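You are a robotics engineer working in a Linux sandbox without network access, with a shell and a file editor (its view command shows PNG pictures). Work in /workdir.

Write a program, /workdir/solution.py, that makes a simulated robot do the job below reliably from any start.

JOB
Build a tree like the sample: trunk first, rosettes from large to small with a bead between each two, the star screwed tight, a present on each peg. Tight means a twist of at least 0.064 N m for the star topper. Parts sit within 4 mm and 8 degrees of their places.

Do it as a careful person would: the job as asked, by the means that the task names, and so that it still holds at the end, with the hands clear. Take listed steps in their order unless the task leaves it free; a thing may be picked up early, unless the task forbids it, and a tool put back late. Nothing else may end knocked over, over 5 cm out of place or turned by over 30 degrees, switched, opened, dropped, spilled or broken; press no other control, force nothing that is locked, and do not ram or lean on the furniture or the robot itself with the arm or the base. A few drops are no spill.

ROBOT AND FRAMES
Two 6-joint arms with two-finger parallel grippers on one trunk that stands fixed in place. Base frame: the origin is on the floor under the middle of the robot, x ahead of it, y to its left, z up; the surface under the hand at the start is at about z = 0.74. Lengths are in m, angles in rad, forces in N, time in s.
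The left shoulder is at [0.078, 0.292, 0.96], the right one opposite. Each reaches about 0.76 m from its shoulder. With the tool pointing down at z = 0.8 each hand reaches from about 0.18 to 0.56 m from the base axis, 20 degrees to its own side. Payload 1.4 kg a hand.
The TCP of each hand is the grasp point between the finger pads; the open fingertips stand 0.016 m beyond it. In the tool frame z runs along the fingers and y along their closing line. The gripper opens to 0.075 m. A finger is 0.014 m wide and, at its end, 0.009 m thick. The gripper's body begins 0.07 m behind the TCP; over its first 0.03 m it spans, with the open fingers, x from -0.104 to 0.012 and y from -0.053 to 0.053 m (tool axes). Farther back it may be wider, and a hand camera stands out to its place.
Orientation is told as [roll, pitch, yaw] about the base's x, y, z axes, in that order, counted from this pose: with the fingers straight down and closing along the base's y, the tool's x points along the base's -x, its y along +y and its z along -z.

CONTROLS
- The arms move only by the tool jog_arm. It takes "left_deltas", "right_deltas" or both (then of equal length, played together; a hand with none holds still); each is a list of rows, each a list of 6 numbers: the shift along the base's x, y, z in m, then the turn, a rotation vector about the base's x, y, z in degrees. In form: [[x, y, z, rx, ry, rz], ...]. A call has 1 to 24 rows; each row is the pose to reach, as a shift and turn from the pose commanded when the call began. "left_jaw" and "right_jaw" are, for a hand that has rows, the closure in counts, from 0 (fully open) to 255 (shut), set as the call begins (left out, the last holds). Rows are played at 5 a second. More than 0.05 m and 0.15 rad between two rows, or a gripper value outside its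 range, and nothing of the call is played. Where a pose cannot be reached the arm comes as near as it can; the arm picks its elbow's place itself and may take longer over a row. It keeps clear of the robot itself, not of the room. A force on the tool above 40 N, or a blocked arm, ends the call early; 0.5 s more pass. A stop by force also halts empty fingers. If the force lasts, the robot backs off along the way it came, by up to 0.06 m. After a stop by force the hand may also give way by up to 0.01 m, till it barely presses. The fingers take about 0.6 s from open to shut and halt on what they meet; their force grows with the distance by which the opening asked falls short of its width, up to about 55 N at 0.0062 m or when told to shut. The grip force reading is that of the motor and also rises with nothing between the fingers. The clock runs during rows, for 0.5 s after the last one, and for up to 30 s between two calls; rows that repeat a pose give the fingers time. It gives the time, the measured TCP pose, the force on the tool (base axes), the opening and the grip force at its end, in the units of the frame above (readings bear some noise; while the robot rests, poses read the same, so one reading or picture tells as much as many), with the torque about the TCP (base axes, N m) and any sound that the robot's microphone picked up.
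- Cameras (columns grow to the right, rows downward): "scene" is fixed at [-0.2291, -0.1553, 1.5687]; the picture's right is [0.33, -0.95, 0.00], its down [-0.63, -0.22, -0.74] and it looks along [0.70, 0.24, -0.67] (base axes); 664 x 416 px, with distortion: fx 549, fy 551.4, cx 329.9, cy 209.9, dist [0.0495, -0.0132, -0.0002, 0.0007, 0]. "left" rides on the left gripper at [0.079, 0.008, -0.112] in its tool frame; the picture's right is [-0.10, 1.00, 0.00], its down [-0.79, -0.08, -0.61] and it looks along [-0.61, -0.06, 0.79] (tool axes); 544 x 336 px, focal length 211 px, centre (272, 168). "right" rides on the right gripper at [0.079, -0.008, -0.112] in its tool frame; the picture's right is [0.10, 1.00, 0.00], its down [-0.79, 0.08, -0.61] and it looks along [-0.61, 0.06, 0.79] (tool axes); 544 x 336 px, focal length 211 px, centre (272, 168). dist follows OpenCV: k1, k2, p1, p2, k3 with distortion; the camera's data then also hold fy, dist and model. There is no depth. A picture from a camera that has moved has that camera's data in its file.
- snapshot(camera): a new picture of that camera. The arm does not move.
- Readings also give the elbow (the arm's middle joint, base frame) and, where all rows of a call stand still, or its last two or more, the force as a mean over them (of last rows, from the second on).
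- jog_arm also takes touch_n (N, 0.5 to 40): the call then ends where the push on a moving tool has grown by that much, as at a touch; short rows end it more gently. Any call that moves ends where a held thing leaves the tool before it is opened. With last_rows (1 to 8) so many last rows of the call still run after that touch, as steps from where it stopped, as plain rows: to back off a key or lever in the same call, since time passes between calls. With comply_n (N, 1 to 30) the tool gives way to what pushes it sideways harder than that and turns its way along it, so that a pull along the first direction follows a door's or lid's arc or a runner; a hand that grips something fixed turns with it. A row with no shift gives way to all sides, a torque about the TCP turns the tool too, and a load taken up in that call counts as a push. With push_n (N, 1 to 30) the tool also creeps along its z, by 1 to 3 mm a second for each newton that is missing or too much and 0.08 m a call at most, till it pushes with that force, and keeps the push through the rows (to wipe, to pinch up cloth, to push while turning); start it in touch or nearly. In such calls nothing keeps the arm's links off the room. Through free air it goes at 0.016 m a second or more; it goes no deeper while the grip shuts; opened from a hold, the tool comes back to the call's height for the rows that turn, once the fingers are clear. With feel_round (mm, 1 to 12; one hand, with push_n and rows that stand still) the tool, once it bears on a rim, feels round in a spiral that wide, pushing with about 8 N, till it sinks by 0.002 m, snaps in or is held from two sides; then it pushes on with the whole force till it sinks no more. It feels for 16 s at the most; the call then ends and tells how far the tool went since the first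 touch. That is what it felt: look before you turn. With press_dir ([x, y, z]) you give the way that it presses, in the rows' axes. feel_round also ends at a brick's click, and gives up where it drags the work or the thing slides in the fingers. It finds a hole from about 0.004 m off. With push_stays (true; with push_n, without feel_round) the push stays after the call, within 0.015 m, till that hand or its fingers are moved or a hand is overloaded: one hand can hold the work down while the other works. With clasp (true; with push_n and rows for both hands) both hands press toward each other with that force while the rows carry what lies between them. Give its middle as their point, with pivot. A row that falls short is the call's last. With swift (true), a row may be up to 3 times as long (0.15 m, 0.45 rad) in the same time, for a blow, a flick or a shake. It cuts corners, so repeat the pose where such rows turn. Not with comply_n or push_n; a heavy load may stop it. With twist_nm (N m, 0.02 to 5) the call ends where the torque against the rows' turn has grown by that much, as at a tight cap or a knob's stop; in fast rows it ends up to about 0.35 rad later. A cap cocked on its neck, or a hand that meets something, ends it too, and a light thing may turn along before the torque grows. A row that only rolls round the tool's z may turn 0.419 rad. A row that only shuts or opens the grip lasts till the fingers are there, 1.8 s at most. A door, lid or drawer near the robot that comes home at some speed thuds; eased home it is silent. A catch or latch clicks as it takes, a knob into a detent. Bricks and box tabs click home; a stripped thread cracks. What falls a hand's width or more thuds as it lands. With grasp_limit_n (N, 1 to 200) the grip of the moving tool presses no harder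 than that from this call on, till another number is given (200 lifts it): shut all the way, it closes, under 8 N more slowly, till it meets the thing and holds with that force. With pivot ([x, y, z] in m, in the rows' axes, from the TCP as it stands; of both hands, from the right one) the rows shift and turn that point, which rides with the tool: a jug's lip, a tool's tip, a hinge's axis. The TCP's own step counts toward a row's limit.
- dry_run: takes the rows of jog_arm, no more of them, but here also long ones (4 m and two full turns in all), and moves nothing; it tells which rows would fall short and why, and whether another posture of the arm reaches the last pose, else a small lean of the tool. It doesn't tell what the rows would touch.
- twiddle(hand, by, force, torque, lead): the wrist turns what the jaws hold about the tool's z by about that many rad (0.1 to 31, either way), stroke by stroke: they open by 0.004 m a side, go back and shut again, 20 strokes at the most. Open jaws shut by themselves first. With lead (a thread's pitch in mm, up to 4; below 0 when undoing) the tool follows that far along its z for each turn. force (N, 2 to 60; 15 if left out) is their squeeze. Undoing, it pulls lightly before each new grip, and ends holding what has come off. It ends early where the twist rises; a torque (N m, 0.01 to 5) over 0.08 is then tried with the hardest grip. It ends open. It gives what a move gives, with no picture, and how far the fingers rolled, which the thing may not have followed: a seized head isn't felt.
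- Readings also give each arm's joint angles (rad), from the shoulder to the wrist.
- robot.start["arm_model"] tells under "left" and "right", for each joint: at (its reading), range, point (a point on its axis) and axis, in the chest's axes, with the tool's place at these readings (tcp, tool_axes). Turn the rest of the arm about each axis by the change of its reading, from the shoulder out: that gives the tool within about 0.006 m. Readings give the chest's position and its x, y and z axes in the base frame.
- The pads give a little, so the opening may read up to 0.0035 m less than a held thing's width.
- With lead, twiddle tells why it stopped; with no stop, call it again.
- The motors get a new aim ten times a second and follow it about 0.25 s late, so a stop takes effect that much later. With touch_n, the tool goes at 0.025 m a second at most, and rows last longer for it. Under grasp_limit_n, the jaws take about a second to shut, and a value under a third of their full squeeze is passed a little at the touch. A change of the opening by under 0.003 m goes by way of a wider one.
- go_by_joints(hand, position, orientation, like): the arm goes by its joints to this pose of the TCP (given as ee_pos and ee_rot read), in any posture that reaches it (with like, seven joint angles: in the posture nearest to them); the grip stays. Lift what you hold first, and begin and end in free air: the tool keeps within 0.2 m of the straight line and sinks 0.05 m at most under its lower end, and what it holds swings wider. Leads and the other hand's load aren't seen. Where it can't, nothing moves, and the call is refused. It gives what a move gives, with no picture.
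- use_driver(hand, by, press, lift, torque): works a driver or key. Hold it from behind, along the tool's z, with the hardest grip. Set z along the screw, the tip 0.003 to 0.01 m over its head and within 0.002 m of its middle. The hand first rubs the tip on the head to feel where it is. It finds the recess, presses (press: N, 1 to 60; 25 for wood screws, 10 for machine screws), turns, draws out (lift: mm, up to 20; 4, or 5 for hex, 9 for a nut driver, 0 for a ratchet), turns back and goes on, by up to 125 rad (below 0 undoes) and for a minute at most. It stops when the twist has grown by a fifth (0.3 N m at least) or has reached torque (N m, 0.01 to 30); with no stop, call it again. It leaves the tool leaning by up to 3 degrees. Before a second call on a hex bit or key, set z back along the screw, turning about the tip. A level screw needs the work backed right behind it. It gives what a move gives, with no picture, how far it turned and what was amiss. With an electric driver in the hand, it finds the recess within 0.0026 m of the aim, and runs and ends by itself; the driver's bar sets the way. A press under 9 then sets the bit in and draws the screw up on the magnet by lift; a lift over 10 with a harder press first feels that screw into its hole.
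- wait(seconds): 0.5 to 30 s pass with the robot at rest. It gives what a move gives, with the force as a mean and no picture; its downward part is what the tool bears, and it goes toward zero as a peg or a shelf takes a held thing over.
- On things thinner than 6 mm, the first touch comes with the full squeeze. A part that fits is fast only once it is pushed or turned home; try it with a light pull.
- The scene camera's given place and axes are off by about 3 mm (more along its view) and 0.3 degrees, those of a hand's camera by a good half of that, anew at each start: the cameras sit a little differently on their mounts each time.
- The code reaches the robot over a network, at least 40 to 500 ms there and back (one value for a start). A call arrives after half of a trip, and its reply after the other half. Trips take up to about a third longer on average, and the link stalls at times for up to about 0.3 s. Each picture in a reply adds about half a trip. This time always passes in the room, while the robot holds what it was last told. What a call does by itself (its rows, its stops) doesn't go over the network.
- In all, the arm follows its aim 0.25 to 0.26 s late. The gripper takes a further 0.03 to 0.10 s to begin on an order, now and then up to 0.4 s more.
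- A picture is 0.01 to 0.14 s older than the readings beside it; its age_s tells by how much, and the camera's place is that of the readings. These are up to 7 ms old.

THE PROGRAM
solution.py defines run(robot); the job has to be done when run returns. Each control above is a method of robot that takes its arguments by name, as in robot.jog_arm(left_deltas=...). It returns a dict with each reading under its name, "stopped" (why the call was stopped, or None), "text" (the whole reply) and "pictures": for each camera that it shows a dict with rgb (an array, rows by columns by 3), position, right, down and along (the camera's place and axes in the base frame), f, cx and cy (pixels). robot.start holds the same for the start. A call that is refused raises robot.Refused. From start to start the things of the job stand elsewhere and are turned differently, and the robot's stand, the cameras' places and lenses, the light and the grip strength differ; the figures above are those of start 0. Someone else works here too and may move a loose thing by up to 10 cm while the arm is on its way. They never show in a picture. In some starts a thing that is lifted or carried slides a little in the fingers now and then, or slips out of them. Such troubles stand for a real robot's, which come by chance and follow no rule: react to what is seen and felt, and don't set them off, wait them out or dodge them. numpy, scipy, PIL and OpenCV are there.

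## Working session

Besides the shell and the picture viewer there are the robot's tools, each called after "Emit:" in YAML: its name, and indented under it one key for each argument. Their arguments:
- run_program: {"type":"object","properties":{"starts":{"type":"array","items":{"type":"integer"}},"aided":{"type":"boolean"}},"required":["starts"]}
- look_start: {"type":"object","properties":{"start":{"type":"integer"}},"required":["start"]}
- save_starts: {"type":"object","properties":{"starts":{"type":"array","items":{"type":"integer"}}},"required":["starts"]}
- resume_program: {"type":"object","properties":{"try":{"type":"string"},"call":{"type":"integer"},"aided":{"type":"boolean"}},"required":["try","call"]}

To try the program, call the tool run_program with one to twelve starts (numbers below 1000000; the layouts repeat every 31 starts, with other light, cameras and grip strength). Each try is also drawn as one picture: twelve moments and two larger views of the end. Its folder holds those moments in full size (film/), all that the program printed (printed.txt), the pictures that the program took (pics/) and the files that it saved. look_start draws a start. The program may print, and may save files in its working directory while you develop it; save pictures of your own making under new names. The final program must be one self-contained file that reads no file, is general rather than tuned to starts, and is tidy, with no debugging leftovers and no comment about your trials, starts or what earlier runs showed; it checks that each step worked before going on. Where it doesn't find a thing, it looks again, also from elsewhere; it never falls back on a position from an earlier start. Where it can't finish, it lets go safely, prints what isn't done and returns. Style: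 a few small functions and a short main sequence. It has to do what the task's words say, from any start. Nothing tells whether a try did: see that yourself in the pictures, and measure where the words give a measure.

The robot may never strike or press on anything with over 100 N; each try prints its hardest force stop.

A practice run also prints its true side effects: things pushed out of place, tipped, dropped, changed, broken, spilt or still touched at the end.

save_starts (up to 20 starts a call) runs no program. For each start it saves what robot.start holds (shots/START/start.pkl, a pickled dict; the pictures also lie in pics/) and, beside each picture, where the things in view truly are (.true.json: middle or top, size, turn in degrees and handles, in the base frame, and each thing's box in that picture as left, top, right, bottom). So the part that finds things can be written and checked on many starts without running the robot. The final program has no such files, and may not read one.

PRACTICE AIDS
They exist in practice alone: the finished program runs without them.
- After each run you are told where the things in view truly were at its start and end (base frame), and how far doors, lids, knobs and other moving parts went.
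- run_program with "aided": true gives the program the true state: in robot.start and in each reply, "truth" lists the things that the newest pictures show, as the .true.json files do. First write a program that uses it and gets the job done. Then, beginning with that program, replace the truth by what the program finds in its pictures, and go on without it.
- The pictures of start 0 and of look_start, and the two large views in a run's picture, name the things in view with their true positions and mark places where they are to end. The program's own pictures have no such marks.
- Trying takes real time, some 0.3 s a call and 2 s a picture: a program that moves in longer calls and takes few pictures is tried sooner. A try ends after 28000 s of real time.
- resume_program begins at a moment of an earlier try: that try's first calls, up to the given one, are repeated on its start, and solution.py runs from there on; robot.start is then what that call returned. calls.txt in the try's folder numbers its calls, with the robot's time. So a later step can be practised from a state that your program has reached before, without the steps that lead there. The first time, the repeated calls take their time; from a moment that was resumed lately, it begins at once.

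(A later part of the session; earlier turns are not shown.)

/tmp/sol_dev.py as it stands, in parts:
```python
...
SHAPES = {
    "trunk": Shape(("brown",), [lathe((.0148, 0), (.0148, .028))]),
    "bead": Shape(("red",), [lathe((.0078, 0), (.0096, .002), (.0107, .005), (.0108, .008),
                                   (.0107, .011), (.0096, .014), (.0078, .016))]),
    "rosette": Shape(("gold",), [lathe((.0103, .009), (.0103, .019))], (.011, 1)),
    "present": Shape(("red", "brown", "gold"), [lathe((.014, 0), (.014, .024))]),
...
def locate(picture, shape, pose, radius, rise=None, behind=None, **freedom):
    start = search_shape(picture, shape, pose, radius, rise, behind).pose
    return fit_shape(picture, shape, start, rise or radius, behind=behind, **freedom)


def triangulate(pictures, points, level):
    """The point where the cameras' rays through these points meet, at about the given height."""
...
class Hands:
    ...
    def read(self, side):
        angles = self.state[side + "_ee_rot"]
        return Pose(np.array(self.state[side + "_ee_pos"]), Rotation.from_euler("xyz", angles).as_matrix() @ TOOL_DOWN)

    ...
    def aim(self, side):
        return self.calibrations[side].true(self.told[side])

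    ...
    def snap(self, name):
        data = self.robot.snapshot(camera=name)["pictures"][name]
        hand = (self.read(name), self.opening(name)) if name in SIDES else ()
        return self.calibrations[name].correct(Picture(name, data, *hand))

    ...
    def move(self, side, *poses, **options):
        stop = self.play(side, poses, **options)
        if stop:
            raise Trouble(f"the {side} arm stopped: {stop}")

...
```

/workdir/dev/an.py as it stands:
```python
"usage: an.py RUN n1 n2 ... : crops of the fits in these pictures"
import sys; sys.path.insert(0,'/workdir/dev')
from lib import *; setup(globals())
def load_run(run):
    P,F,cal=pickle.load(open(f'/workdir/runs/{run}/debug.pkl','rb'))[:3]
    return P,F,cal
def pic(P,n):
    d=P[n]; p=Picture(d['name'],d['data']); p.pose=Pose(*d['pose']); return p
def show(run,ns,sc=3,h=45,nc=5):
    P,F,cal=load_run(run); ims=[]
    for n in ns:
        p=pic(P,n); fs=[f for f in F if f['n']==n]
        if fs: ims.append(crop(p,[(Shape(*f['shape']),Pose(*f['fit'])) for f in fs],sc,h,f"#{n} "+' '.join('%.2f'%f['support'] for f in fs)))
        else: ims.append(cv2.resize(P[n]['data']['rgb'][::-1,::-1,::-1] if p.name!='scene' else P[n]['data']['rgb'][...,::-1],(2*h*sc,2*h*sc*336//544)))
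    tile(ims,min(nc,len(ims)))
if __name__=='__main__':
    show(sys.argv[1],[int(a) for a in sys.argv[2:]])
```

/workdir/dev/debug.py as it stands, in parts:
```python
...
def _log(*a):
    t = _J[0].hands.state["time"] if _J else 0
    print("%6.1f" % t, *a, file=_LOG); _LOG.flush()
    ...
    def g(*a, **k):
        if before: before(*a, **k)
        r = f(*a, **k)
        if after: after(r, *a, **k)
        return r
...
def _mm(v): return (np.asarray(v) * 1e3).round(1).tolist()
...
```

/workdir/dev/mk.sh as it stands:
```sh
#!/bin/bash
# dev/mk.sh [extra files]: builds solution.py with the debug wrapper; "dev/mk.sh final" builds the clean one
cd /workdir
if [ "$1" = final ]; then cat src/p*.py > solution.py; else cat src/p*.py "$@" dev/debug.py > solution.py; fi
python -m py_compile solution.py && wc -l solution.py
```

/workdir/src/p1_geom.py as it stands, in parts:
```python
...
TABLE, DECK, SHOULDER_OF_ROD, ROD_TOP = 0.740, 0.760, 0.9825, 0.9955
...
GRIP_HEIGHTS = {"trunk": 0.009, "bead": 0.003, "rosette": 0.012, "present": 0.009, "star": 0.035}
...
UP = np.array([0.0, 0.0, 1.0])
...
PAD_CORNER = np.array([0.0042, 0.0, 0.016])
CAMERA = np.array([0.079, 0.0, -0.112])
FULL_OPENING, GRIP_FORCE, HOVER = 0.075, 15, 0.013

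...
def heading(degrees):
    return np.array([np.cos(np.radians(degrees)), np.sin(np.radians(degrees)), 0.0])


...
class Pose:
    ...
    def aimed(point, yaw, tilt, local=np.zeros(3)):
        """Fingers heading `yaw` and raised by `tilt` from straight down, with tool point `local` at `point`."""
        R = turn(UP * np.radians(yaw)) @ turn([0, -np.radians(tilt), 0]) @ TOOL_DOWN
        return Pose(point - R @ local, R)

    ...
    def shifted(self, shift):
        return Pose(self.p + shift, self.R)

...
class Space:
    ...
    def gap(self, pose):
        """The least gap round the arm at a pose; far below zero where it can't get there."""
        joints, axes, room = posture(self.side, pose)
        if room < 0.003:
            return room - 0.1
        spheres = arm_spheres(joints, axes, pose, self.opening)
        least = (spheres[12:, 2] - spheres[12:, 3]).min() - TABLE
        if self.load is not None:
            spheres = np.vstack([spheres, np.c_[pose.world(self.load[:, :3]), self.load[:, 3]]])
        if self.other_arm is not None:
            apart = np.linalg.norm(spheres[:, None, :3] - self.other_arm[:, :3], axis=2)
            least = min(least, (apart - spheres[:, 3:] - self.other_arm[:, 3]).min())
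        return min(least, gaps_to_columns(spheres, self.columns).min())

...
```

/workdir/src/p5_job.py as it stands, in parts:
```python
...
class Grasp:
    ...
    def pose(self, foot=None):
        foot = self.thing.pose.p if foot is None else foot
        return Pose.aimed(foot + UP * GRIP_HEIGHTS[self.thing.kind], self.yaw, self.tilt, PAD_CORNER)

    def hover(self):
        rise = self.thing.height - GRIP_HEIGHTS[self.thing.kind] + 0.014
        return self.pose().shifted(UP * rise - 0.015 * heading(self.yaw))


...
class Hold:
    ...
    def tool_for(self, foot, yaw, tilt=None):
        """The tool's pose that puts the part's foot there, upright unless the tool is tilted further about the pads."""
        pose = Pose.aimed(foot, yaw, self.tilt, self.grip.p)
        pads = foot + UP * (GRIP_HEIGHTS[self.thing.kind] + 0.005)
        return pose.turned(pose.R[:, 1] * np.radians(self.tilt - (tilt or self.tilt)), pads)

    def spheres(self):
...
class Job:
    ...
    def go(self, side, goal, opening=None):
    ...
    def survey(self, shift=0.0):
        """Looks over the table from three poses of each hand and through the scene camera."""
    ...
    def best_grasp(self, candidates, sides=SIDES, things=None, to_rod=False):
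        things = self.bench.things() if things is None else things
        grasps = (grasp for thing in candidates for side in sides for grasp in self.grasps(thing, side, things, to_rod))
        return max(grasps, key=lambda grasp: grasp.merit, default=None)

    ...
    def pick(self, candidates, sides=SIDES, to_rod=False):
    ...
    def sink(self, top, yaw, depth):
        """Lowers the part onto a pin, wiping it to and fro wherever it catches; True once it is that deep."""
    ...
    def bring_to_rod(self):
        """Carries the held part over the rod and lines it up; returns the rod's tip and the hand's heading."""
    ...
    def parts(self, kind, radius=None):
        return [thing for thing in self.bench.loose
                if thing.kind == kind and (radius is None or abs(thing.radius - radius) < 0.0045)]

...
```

```bash
cd /workdir; python - <<'EOF'
p='src/p1_geom.py'; s=open(p).read()
s=s.replace("least = min(least, (apart - spheres[:, 3:] - self.other_arm[:, 3]).min())","least = min(least, (apart - spheres[:, 3:] - self.other_arm[:, 3]).min() - 0.03)")
s=s.replace("GRIP_FORCE, HOVER = 0.075, 15, 0.013","GRIP_FORCE, GRIP_DEPTH, HOVER = 0.075, 15, 0.002, 0.013")
open(p,'w').write(s)
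p='src/p5_job.py'; s=open(p).read()
s=s.replace("return Pose.aimed(foot + UP * GRIP_HEIGHTS[self.thing.kind], self.yaw, self.tilt, PAD_CORNER)","corner = foot + UP * GRIP_HEIGHTS[self.thing.kind] + GRIP_DEPTH * heading(self.yaw)\n        return Pose.aimed(corner, self.yaw, self.tilt, PAD_CORNER)")
open(p,'w').write(s)
EOF
cat > dev/e7.py <<'EOF'


def run(robot):
    job = Job(robot); job.survey(); H = job.hands; y = job.bench.stand.p
    if y[0] < 0.495:
        thing = job.best_grasp(job.parts("bead")).thing; g = job.best_grasp([thing]); side = g.side; hover = g.hover()
        for k in range(6):
            pics = []
            for pose in hover.shifted(UP * .02 + heading(g.yaw + 90) * (.055 if k % 2 else -.055) - heading(g.yaw) * .01), hover:
                job.go(side, pose, g.opening); row = []; r0 = H.read(side)
                for j in range(3):
                    row.append(H.snap(side))
                    if j == 1: H.move(side, *[H.aim(side)] * 4); _log("EXP crept", _mm(H.read(side).p - r0.p))
                pics.append(row)
                _log("EXP cam", [_mm(q.read.p - row[2].read.p) for q in row[:2]])
            for j in range(3):
                two = [pics[0][j], pics[1][j]]; fits = [locate(q, SHAPES["bead"], thing.pose, .012) for q in two]
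                e = triangulate(two, [f.pose.p for f in fits], TABLE) - thing.pose.p
                _log("EXP tri", k, j, _mm([e @ heading(g.yaw), e @ heading(g.yaw + 90), e[2]]))
        return
    job.pick(job.parts("bead"), ["left" if y[1] > 0 else "right"], to_rod=True)
    for k in range(9):
        try:
            tip, yaw = job.bring_to_rod(); n = robot.n
            ok = job.sink(tip, yaw, 0.02); _log("EXP sink", ok, "calls", robot.n - n)
            H.move(job.hold.side, job.hold.tool_for(tip + UP * 0.03, yaw), step=0.01)
        except Trouble as t:
            _log("EXP", t)
EOF
dev/mk.sh dev/e7.py
```

```text
1301 solution.py
```

Emit:
run_program:
  starts: [0,3,8]

```text
start 0: the program ran to its end; ended at 77 s after 73 calls; force stops 0; side effects: none; picture: runs/011_start0/film.png
truly, at the start (base frame, m): tree stand middle [0.489, 0.07, 0.868], turned -88.0 degrees; tree trunk middle [0.362, -0.124, 0.754], turned -62.0 degrees; paper rosette middle [0.59, 0.304, 0.749], turned -72.0 degrees; spacer bead middle [0.469, 0.258, 0.748], turned -96.0 degrees; paper rosette middle [0.642, -0.086, 0.749], turned -96.0 degrees; spacer bead middle [0.356, 0.189, 0.748], turned 107.0 degrees; paper rosette middle [0.47, 0.486, 0.749], turned -123.0 degrees; spacer bead middle [0.342, 0.093, 0.748], turned -99.0 degrees; paper rosette middle [0.536, -0.283, 0.749], turned 65.0 degrees; spacer bead middle [0.446, -0.079, 0.748], turned -61.0 degrees; paper rosette middle [0.382, 0.267, 0.749], turned -103.0 degrees; spacer bead middle [0.331, 0.013, 0.748], turned -93.0 degrees; paper rosette middle [0.487, -0.167, 0.749], turned -94.0 degrees; round present middle [0.61, 0.146, 0.755], turned -51.0 degrees; round present middle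 [0.637, 0.041, 0.755], turned 43.0 degrees; star topper middle [0.634, -0.286, 0.774], turned 124.0 degrees
truly, at the end (base frame, m): tree stand middle [0.489, 0.07, 0.868], turned -88.0 degrees; tree trunk middle [0.362, -0.124, 0.754], turned -62.0 degrees; paper rosette middle [0.59, 0.304, 0.749], turned -72.0 degrees; spacer bead middle [0.469, 0.258, 0.748], turned -96.0 degrees; paper rosette middle [0.642, -0.086, 0.749], turned -96.0 degrees; spacer bead middle [0.356, 0.189, 0.748], turned 107.0 degrees; paper rosette middle [0.47, 0.486, 0.749], turned -123.0 degrees; spacer bead middle [0.342, 0.093, 0.748], turned -99.0 degrees; paper rosette middle [0.536, -0.283, 0.749], turned 65.0 degrees; spacer bead middle [0.446, -0.079, 0.748], turned -61.0 degrees; paper rosette middle [0.382, 0.267, 0.749], turned -103.0 degrees; spacer bead middle [0.331, 0.013, 0.748], turned -93.0 degrees; paper rosette middle [0.463, -0.219, 0.749], turned -97.0 degrees; round present middle [0.61, 0.146, 0.755], turned -51.0 degrees; round present middle [0.637, 0.041, 0.755], turned 43.0 degrees; star topper middle [0.634, -0.286, 0.774], turned 124.0 degrees

start 3: the program ran to its end; ended at 206 s after 165 calls; force stops 0; side effects: rt bead is still touched; picture: runs/011_start3/film.png
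truly, at the start (base frame, m): tree stand middle [0.512, 0.064, 0.868], turned -89.0 degrees; tree trunk middle [0.404, -0.089, 0.754], turned -60.0 degrees; paper rosette middle [0.693, 0.281, 0.749], turned -89.0 degrees; spacer bead middle [0.389, 0.191, 0.748], turned -88.0 degrees; paper rosette middle [0.606, -0.146, 0.749], turned -93.0 degrees; spacer bead middle [0.491, 0.226, 0.748], turned -88.0 degrees; paper rosette middle [0.458, 0.427, 0.749], turned -72.0 degrees; spacer bead middle [0.395, 0.119, 0.748], turned -102.0 degrees; paper rosette middle [0.614, -0.283, 0.749], turned 74.0 degrees; spacer bead middle [0.387, 0.071, 0.748], turned -96.0 degrees; paper rosette middle [0.554, 0.289, 0.749], turned -91.0 degrees; spacer bead middle [0.392, -0.014, 0.748], turned -105.0 degrees; paper rosette middle [0.5, -0.135, 0.749], turned -90.0 degrees; round present middle [0.56, 0.211, 0.755], turned -121.0 degrees; round present middle [0.614, -0.016, 0.755], turned -42.0 degrees; star topper middle [0.427, -0.157, 0.774], turned -23.0 degrees
truly, at the end (base frame, m): tree stand middle [0.512, 0.064, 0.868], turned -89.0 degrees; tree trunk middle [0.404, -0.089, 0.754], turned -60.0 degrees; paper rosette middle [0.693, 0.281, 0.749], turned -89.0 degrees; spacer bead middle [0.512, 0.065, 1.037], turned -96.0 degrees; paper rosette middle [0.606, -0.146, 0.749], turned -93.0 degrees; spacer bead middle [0.491, 0.226, 0.748], turned -88.0 degrees; paper rosette middle [0.458, 0.427, 0.749], turned -72.0 degrees; spacer bead middle [0.395, 0.119, 0.748], turned -102.0 degrees; paper rosette middle [0.614, -0.283, 0.749], turned 74.0 degrees; spacer bead middle [0.387, 0.071, 0.748], turned -96.0 degrees; paper rosette middle [0.554, 0.289, 0.749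], turned -91.0 degrees; spacer bead middle [0.392, -0.014, 0.748], turned -105.0 degrees; paper rosette middle [0.5, -0.135, 0.749], turned -90.0 degrees; round present middle [0.56, 0.211, 0.755], turned -121.0 degrees; round present middle [0.614, -0.016, 0.755], turned -42.0 degrees; star topper middle [0.427, -0.157, 0.774], turned -23.0 degrees

start 8: the program ran to its end; ended at 209 s after 150 calls; force stops 0; side effects: rt bead is still touched; picture: runs/011_start8/film.png
truly, at the start (base frame, m): tree stand middle [0.519, -0.103, 0.868], turned -90.0 degrees; tree trunk middle [0.406, -0.237, 0.754], turned 120.0 degrees; paper rosette middle [0.644, 0.149, 0.749], turned -87.0 degrees; spacer bead middle [0.414, 0.054, 0.748], turned -92.0 degrees; paper rosette middle [0.653, -0.3, 0.749], turned -86.0 degrees; spacer bead middle [0.487, 0.044, 0.748], turned -71.0 degrees; paper rosette middle [0.442, 0.285, 0.749], turned -25.0 degrees; spacer bead middle [0.397, -0.051, 0.748], turned 18.0 degrees; paper rosette middle [0.503, -0.479, 0.749], turned -117.0 degrees; spacer bead middle [0.382, -0.13, 0.748], turned -102.0 degrees; paper rosette middle [0.454, 0.129, 0.749], turned -73.0 degrees; spacer bead middle [0.428, -0.107, 0.748], turned -85.0 degrees; paper rosette middle [0.544, -0.275, 0.749], turned -94.0 degrees; round present middle [0.648, -0.04, 0.755], turned 151.0 degrees; round present middle [0.637, -0.142, 0.755], turned -115.0 degrees; star topper middle [0.639, -0.444, 0.774], turned 142.0 degrees
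truly, at the end (base frame, m): tree stand middle [0.519, -0.103, 0.868], turned -90.0 degrees; paper rosette middle [0.644, 0.149, 0.749], turned -87.0 degrees; spacer bead middle [0.517, -0.103, 1.033], turned -115.0 degrees; paper rosette middle [0.653, -0.3, 0.749], turned -86.0 degrees; paper rosette middle [0.442, 0.285, 0.749], turned -25.0 degrees; spacer bead middle [0.397, -0.051, 0.748], turned 18.0 degrees; paper rosette middle [0.503, -0.479, 0.749], turned -117.0 degrees; spacer bead middle [0.382, -0.13, 0.748], turned -102.0 degrees; spacer bead middle [0.428, -0.107, 0.748], turned -85.0 degrees; paper rosette middle [0.544, -0.275, 0.749], turned -94.0 degrees; round present middle [0.648, -0.04, 0.755], turned 151.0 degrees; round present middle [0.637, -0.142, 0.755], turned -115.0 degrees; star topper middle [0.639, -0.444, 0.774], turned 142.0 degrees; sample tree middle [0.866, -0.153, 0.897], turned -124.0 degrees
```

```bash
cd /workdir; grep "EXP" runs/011_start0/log.txt | cut -c12- | paste -sd' ' | sed 's/ crept/\ncrept/g' | head -14; for s in 3 8; do grep "EXP\|offset\| sink" runs/011_start$s/log.txt | cut -c8- | paste -sd' ' | sed 's/\(calls [0-9]*\)/\1\n/g' | sed 's/top-pin/tp/g;s/offset/o/g;s/, /,/g'; done
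```

```text
crept [-0.1, 0.0, 0.1] cam [[0.0, 0.1, -0.1], [0.0, 0.0, 0.0]]
crept [0.1, -0.2, 0.1] cam [[-0.1, 0.1, -0.1], [0.0, 0.0, 0.0]] tri 0 0 [-0.3, 1.6, -1.1] tri 0 1 [-0.5, 1.5, -0.9] tri 0 2 [-0.5, 1.5, -0.9]
crept [-0.3, 0.3, -0.2] cam [[0.1, -0.1, 0.0], [-0.3, 0.2, -0.2]]
crept [-0.1, 0.2, 0.2] cam [[0.1, -0.2, -0.1], [0.0, 0.0, 0.0]] tri 1 0 [5.7, 0.6, -3.7] tri 1 1 [6.5, 0.8, -4.1] tri 1 2 [5.6, 0.7, -3.6]
crept [-0.1, 0.1, -0.2] cam [[0.0, -0.1, 0.0], [0.0, 0.0, 0.0]]
crept [0.6, 0.3, -0.1] cam [[-0.2, -0.3, 0.1], [0.0, 0.0, -0.1]] tri 2 0 [2.5, 0.7, -2.2] tri 2 1 [3.1, 1.0, -2.5] tri 2 2 [3.3, 1.0, -2.6]
crept [0.1, -0.2, -0.2] cam [[-0.1, 0.2, 0.1], [0.0, 0.0, 0.0]]
crept [1.0, 0.3, 0.5] cam [[-1.1, -0.3, -0.5], [0.2, -0.5, -0.2]] tri 3 0 [3.3, 1.1, -2.7] tri 3 1 [5.9, 0.3, -3.6] tri 3 2 [4.4, 0.6, -3.1]
crept [-0.2, -0.2, -0.3] cam [[0.3, 0.2, 0.2], [0.3, 0.2, 0.1]]
crept [0.2, -0.2, -0.2] cam [[-0.1, 0.1, 0.0], [0.3, -0.7, 0.1]] tri 4 0 [3.2, 1.6, -2.6] tri 4 1 [-0.3, 0.1, -1.1] tri 4 2 [3.5, 1.4, -2.7]
crept [0.1, -0.1, -0.1] cam [[0.0, 0.0, 0.0], [0.0, 0.0, 0.0]]
crept [0.6, -0.2, 0.6] cam [[-0.2, 0.2, -0.1], [0.0, -0.1, 0.0]] tri 5 0 [1.7, 1.2, -1.9] tri 5 1 [3.6, 0.7, -2.8] tri 5 2 [3.5, 0.8, -2.7]
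o [-2.8,4.6,17.6] tp [4.1,-5.2,-2.4] o [-0.7,-1.2,14.4] tp [4.3,-5.1,-1.9] sink True [1.2,1.8,-23.0] EXP sink True calls 6
 o [-5.3,2.8,15.5] tp [5.2,-3.5,-2.7] o [-2.0,1.1,14.0] tp [5.3,-3.5,-2.1] sink True [1.0,-1.0,-21.1] EXP sink True calls 9
 o [-4.2,3.3,14.5] tp [4.8,-4.0,-1.7] o [0.2,1.2,15.1] tp [4.6,-4.9,-1.8] sink True [-0.1,-1.0,-21.5] EXP sink True calls 3
 o [-6.5,4.3,12.7] tp [5.2,-3.3,-1.7] o [-0.8,1.4,15.1] tp [5.2,-3.6,-1.7] sink True [1.1,0.4,-20.1] EXP sink True calls 4
 o [-5.8,4.2,13.4] tp [4.8,-3.9,-2.1] o [-1.3,2.1,14.1] tp [4.4,-4.7,-1.8] sink True [0.5,-0.4,-20.6] EXP sink True calls 3
 o [-5.6,2.4,14.4] tp [5.3,-3.2,-2.3] o [-1.8,0.6,12.3] tp [5.7,-3.3,-2.2] sink True [0.2,-1.9,-20.2] EXP sink True calls 6
 o [-4.4,6.1,13.0] tp [4.4,-4.9,-1.8] o [-0.8,2.9,14.4] tp [4.4,-5.1,-2.2] sink True [0.8,-0.3,-23.9] EXP sink True calls 4
 o [-6.2,3.3,13.6] tp [5.2,-3.4,-2.1] o [-2.5,1.4,15.4] tp [4.3,-4.9,-1.8] sink True [0.8,-0.1,-24.8] EXP sink True calls 4
 o [-6.3,2.9,13.7] tp [5.5,-3.0,-2.0] o [-1.2,1.9,14.6] tp [5.6,-3.4,-1.9] sink False [-0.0,0.6,-18.2] EXP sink False calls 8

o [-0.2,3.6,14.2] tp [-0.1,-3.1,-1.1] o [0.1,1.3,11.6] tp [0.1,-3.6,-0.5] sink True [-0.7,0.1,-21.3] EXP sink True calls 4
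 o [0.5,1.5,17.4] tp [-0.6,-1.7,-1.8] sink False [0.4,1.6,-9.5] EXP sink False calls 7
 o [0.7,1.9,13.0] tp [-0.4,-1.9,-1.0] sink True [-0.9,-0.2,-23.3] EXP sink True calls 7
 o [-0.1,0.5,12.9] tp [-0.5,-1.9,-0.2] sink False [0.8,0.2,-15.5] EXP sink False calls 8
 o [1.1,1.0,11.6] tp [-0.8,-1.5,-1.0] sink True [-0.3,0.3,-23.4] EXP sink True calls 5
 o [0.7,2.0,12.9] tp [-1.1,-2.4,-1.4] sink False [-0.4,2.1,-10.4] EXP sink False calls 5
 o [0.4,2.8,14.1] tp [-0.6,-1.2,-0.8] sink True [0.3,-2.0,-21.5] EXP sink True calls 7
 o [0.6,1.4,16.2] tp [-0.4,-2.0,-1.2] sink True [-0.0,-1.2,-22.4] EXP sink True calls 5
 o [1.7,1.7,14.4] tp [-0.8,-1.6,-1.2] sink True [-0.5,0.5,-23.7] EXP sink True calls 8
```

```bash
cd /workdir; grep -v locate runs/011_start8/log.txt | sed -e 's/       play/ p/' -e 's/ Tz.*//' | awk '/EXP sink/{n++} n==1||n==3||n==5' | cut -c1-110
```

```text
  63.3 EXP sink True calls 4
  65.1 p 38 r 1 at [524.2, -104.4, 1023.5] yt 23 47 lag [-0.4, 0.2, -3.7] w 21.0 F [-1.9, -1.6, -1.1]
  66.0 p 39 r 1 at [524.5, -101.2, 1023.4] yt 23 48 lag [-0.0, -0.2, 0.7] w 21.0 F [-2.5, -0.5, -0.4]
  67.2 p 40 r 1 at [524.3, -101.4, 1013.3] yt 23 48 lag [-0.3, -0.3, 2.6] w 21.0 F [0.4, 0.2, -0.3]
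  67.2 offset [0.5, 1.5, 17.4] top-pin [-0.6, -1.7, -1.8]
  68.9 p 43 r 1 at [523.4, -102.9, 1001.3] yt 23 47 lag [-0.4, -0.1, 1.5] w 21.0 F [1.6, 1.4, 0.9]
  70.0 p 44 r 1 at [523.3, -103.0, 995.6] yt 23 47 lag [-0.1, -0.0, 1.3] w 21.0 F [0.7, -0.2, 0.9]
  71.2 p 45 r 1 at [522.8, -102.7, 989.4] yt 23 47 lag [-0.6, 0.3, 0.8] w 21.0 F [0.9, 1.0, 0.5]
  72.3 p 46 r 1 at [524.6, -102.5, 986.3] yt 23 48 lag [1.0, 0.5, 3.8] w 21.0 F [0.1, 0.3, 1.0]
  73.3 p 47 r 1 at [525.0, -103.0, 986.1] yt 23 48 lag [1.3, -0.0, 6.6] w 21.0 F [-0.6, 0.2, 1.8]
  76.1 p 48 r 3 at [524.3, -100.7, 986.3] yt 23 48 lag [1.9, -1.5, 5.0] w 21.0 F [1.2, -0.3, 2.7]
  79.1 p 49 r 3 at [525.6, -103.6, 986.3] yt 23 48 lag [2.3, 3.7, 5.0] w 21.0 F [-0.5, 0.8, 0.9]
  82.0 p 50 r 3 at [524.2, -101.2, 986.3] yt 23 49 lag [6.1, -0.2, 5.0] w 21.0 F [1.1, -0.6, 1.4]
  82.0 sink False [0.4, 1.6, -9.5]
 102.1 EXP sink True calls 7
 103.9 p 65 r 1 at [522.7, -103.8, 1023.1] yt 23 47 lag [-1.3, -0.8, -3.5] w 20.8 F [-1.7, -0.6, -1.6]
 104.9 p 66 r 1 at [524.0, -102.1, 1023.5] yt 23 47 lag [-0.5, -1.0, 0.9] w 20.8 F [-1.7, -0.9, -1.3]
 106.1 p 67 r 1 at [523.8, -102.4, 1010.3] yt 23 47 lag [-0.7, -1.3, -0.3] w 20.8 F [0.7, -0.4, 0.5]
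 106.1 offset [-0.1, 0.5, 12.9] top-pin [-0.5, -1.9, -0.2]
 107.7 p 70 r 1 at [523.0, -103.6, 998.9] yt 23 47 lag [-0.9, -0.5, -2.4] w 20.8 F [1.2, 1.0, -0.6]
 108.4 p 71 r 1 at [523.1, -103.1, 999.1] yt 23 47 lag [-0.8, -0.1, -2.2] w 20.8 F [-0.3, -0.2, 0.1]
 109.2 p 72 r 1 at [524.3, -102.4, 1003.0] yt 23 47 lag [0.3, 0.6, 1.6] w 20.8 F [-0.7, -0.1, -0.7]
 110.3 p 73 r 1 at [523.6, -102.9, 998.3] yt 23 47 lag [0.1, 0.3, 2.3] w 20.8 F [0.0, 0.4, 0.7]
 111.3 p 74 r 1 at [524.8, -102.9, 994.8] yt 23 47 lag [1.2, 0.3, 3.5] w 20.8 F [0.9, 0.6, 0.5]
 112.3 p 75 r 1 at [525.1, -103.0, 992.1] yt 23 47 lag [1.5, 0.2, 4.3] w 20.8 F [-0.3, -0.2, 0.3]
 115.0 p 76 r 3 at [524.4, -100.7, 988.8] yt 23 47 lag [2.1, -1.3, 1.7] w 20.8 F [0.6, -0.9, 0.1]
 116.2 p 77 r 1 at [525.0, -101.3, 986.1] yt 23 47 lag [0.5, -0.6, 4.3] w 20.8 F [-0.2, -0.6, 2.4]
 119.2 p 78 r 3 at [525.7, -103.5, 986.3] yt 23 48 lag [2.3, 3.9, 5.1] w 20.8 F [0.9, 0.4, 0.2]
 122.2 p 79 r 3 at [523.0, -102.2, 983.7] yt 23 48 lag [4.9, -0.9, 2.5] w 20.8 F [2.0, 0.7, 0.0]
 123.3 p 80 r 1 at [524.7, -102.8, 981.9] yt 23 48 lag [1.5, -0.6, 5.1] w 20.8 F [0.2, 0.1, 1.4]
 123.3 sink False [0.8, 0.2, -15.5]
 135.6 EXP sink True calls 5
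 137.4 p 93 r 1 at [524.7, -102.3, 1026.5] yt 23 47 lag [1.0, 0.3, -0.0] w 20.8 F [-0.7, -1.0, -0.8]
 138.4 p 94 r 1 at [525.3, -101.8, 1024.7] yt 23 47 lag [0.8, -0.6, 2.2] w 20.8 F [0.5, 0.1, 0.8]
 139.6 p 95 r 1 at [524.1, -101.5, 1009.1] yt 23 47 lag [-0.3, -0.3, -1.4] w 20.8 F [0.6, 0.3, 1.1]
 139.6 offset [0.7, 2.0, 12.9] top-pin [-1.1, -2.4, -1.4]
 141.2 p 98 r 1 at [523.7, -103.2, 998.1] yt 23 47 lag [0.4, 0.3, -2.0] w 20.8 F [1.7, 1.1, 0.8]
 142.5 p 99 r 1 at [523.4, -102.6, 988.8] yt 23 47 lag [0.5, 1.1, -2.3] w 20.8 F [1.0, 0.3, 1.0]
 143.9 p 100 r 1 at [525.1, -102.2, 986.2] yt 23 48 lag [2.0, 1.4, 4.4] w 20.8 F [-0.1, -0.5, 2.5]
 146.7 p 101 r 3 at [524.3, -100.4, 986.0] yt 23 48 lag [2.3, -0.6, 4.6] w 20.8 F [-0.1, -0.4, 0.9]
 149.7 p 102 r 3 at [525.4, -103.3, 986.3] yt 23 49 lag [2.4, 4.6, 4.9] w 20.8 F [0.9, 2.2, 1.8]
 152.6 p 103 r 3 at [523.0, -101.3, 985.8] yt 23 49 lag [5.3, 0.3, 4.4] w 20.8 F [0.7, 0.0, 0.9]
 152.6 sink False [-0.4, 2.1, -10.4]
```

```bash
cd /workdir
grep -l "stroke\|range(2[0-9])" dev/e*.py; sed -n 1,200p dev/e4.py | cut -c1-220 | head -50; ls runs/006_start0; tail -25 runs/006_start0/printed.txt | cut -c1-200
```

```text
dev/e4.py
def find(b,name):
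    return [t for t in b.last['truth'] if t['name']==name][0]
def st(b,h='right'):
    t=find(b,'star topper');s=find(b,'tree stand');r=b.last
    print(b.n,b.pose(h)[0],r[h+'_wrist_force'],r[h+'_wrist_torque'],r[h+'_gripper_width'],'star',t['centre'],t['foot_top_z'],t['yaw'],t['tilt'],'stand',s['centre'][:2],s['yaw'],s['tilt'],r.get('heard'))
def run(robot):
    b=B(robot); h='right'
    st(b)
    c=np.array([0.4905,0.069,0])
    for k in range(24):
        t=find(b,'star topper')
        y0=(t['yaw']-45)%90+45
        z=t['foot_top_z'][0]+0.049
        # swing back above the star
        p,R=b.pose(h); yn=np.degrees(np.arctan2(R[1,2],R[0,2]))
        b.move(h,c+[0,0,z+0.03]-0.03*np.array([np.cos(np.radians(yn)),np.sin(np.radians(yn)),0]),tool(yn,70))
        b.move(h,c+[0,0,z+0.03]-0.03*np.array([np.cos(np.radians(y0)),np.sin(np.radians(y0)),0]),tool(y0,70),hold=1)
        b.move(h,c+[0,0,z],tool(y0,70),hold=1); b.move(h,c+[0,0,z],tool(y0,70))
        b.move(h,b.pose(h)[0],jaw=255,hold=5,grasp_limit_n=10); st(b)
        if k<2: b.snap(h,'a%d'%k)
        for i in range(3):
            a=(y0+5)/3
            b.call('jog_arm',right_deltas=[[0,0,0,0,0,-a*j/6] for j in range(1,7)]); st(b)
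        b.move(h,b.pose(h)[0],jaw=0,hold=3)
        if abs(find(b,'tree stand')['yaw']+88)>8: break
    pickle.dump(b.log,open('log.pkl','wb'))
a0.pkl
a1.pkl
calls.txt
film
film.png
log.pkl
pics
printed.txt
solution.py
163 [0.4898 0.07   1.0321] [-1.3, -2.6, -0.5] [-0.02, -0.02, 0.01] 0.01 star [0.493, 0.069, 1.02] [0.986, 1.055] -4.0 0 stand [0.493, 0.069] -90.0 0 None
169 [0.4931 0.07   1.031 ] [-0.6, 0.2, -0.8] [-0.01, -0.02, 0.04] 0.048 star [0.493, 0.069, 1.02] [0.986, 1.055] -4.0 0 stand [0.493, 0.069] -90.0 0 None
170 [0.4927 0.0698 1.0316] [0.1, -0.1, 0.5] [0.06, -0.01, 0.04] 0.048 star [0.493, 0.069, 1.02] [0.986, 1.055] -34.0 0 stand [0.493, 0.069] -90.0 0 None
171 [0.4907 0.0698 1.0316] [-0.7, 0.3, 0.3] [0.07, 0.04, 0.02] 0.048 star [0.492, 0.069, 1.02] [0.986, 1.055] -64.0 0 stand [0.492, 0.069] -90.0 0 None
172 [0.4895 0.0706 1.0318] [-0.6, -1.9, -0.1] [0.11, 0.0, 0.06] 0.048 star [0.493, 0.069, 1.02] [0.986, 1.054] -94.0 0 stand [0.493, 0.069] -90.0 0 None
178 [0.4934 0.07   1.0325] [0.1, -0.5, 0.4] [-0.01, -0.09, 0.03] 0.0098 star [0.493, 0.069, 1.02] [0.986, 1.054] -95.0 0 stand [0.493, 0.069] -90.0 0 None
179 [0.493  0.0702 1.0336] [0.4, -0.6, 0.6] [-0.07, 0.05, 0.03] 0.0098 star [0.493, 0.069, 1.02] [0.986, 1.054] -124.0 0 stand [0.493, 0.069] -91.0 0 None
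180 [0.4912 0.0701 1.0332] [-0.5, 0.0, 1.1] [-0.08, -0.05, 0.07] 0.0098 star [0.493, 0.069, 1.02] [0.985, 1.054] -154.0 0 stand [0.493, 0.069] -91.0 0 None
181 [0.4907 0.0694 1.0332] [-1.8, -1.7, 0.7] [-0.03, 0.07, 0.0] 0.0098 star [0.493, 0.069, 1.02] [0.985, 1.054] 176.0 0 stand [0.493, 0.069] -91.0 0 None
187 [0.493  0.0688 1.0279] [1.0, -0.4, -0.3] [-0.01, -0.04, 0.0] 0.0441 star [0.493, 0.069, 1.02] [0.985, 1.054] 175.0 0 stand [0.493, 0.069] -91.0 0 None
188 [0.4915 0.0684 1.0287] [3.6, 2.7, 0.6] [-0.08, 0.07, 0.0] 0.0441 star [0.492, 0.069, 1.02] [0.985, 1.054] 146.0 0 stand [0.493, 0.069] -91.0 0 None
189 [0.489  0.0697 1.0281] [-1.8, -3.2, -1.4] [-0.01, 0.11, 0.03] 0.0442 star [0.492, 0.069, 1.02] [0.985, 1.054] 116.0 0 stand [0.492, 0.069] -91.0 0 None
190 [0.4895 0.0697 1.0283] [-2.9, -4.3, 0.2] [0.14, -0.03, 0.05] 0.0442 star [0.493, 0.069, 1.02] [0.985, 1.054] 86.0 0 stand [0.493, 0.069] -91.0 0 None
196 [0.4931 0.0691 1.0297] [0.2, 0.6, 0.3] [0.06, -0.09, 0.04] 0.0098 star [0.492, 0.069, 1.02] [0.985, 1.054] 86.0 0 stand [0.493, 0.069] -91.0 0 None
197 [0.4931 0.0683 1.0309] [-0.4, 0.3, -0.4] [-0.1, -0.13, 0.0] 0.0098 star [0.493, 0.069, 1.019] [0.985, 1.054] 56.0 0 stand [0.493, 0.069] -91.0 0 None
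198 [0.4891 0.0695 1.0305] [-0.3, -1.1, -0.5] [-0.07, 0.02, 0.0] 0.0098 star [0.491, 0.069, 1.02] [0.985, 1.054] 26.0 0 stand [0.492, 0.069] -91.0 0 None
199 [0.4896 0.07   1.0308] [0.0, 0.7, 0.4] [-0.06, -0.11, 0.02] 0.0098 star [0.493, 0.069, 1.019] [0.985, 1.054] -4.0 0 stand [0.493, 0.069] -91.0 0 None
205 [0.493  0.0681 1.0272] [-0.1, -0.6, -0.5] [-0.01, -0.09, -0.01] 0.0442 star [0.493, 0.069, 1.019] [0.985, 1.054] -5.0 0 stand [0.492, 0.069] -91.0 0 None
206 [0.4914 0.0684 1.028 ] [0.8, 0.5, 0.0] [-0.04, -0.1, 0.03] 0.0442 star [0.493, 0.069, 1.019] [0.985, 1.054] -34.0 0 stand [0.493, 0.069] -91.0 0 None
207 [0.489  0.0693 1.0279] [-1.1, -0.8, -1.7] [0.04, 0.01, 0.02] 0.044 star [0.492, 0.069, 1.019] [0.985, 1.054] -64.0 0 stand [0.492, 0.069] -91.0 0 None
208 [0.4885 0.0697 1.0282] [-0.6, -0.8, -0.8] [0.01, 0.02, 0.03] 0.044 star [0.493, 0.069, 1.019] [0.985, 1.053] -94.0 0 stand [0.493, 0.069] -91.0 0 None
214 [0.4931 0.0689 1.0313] [1.3, 0.4, 0.3] [0.02, 0.05, 0.13] 0.0099 star [0.492, 0.069, 1.019] [0.985, 1.053] -94.0 0 stand [0.492, 0.069] -91.0 0 None
215 [0.4877 0.0743 1.0319] [0.2, 0.3, 1.3] [-0.07, 0.0, 0.29] 0.01 star [0.486, 0.077, 1.019] [0.985, 1.053] -121.0 0 stand [0.486, 0.077] -104.0 0 None
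216 [0.4874 0.0749 1.0325] [1.6, 1.2, 0.1] [0.0, 0.04, 0.34] 0.0099 star [0.489, 0.075, 1.019] [0.985, 1.053] -152.0 0 stand [0.489, 0.075] -135.0 0 None
217 [0.4892 0.0751 1.0323] [-2.1, -2.6, 0.2] [0.07, -0.07, 0.34] 0.0099 star [0.492, 0.075, 1.019] [0.985, 1.053] 178.0 0 stand [0.492, 0.075] -166.0 0 None
```

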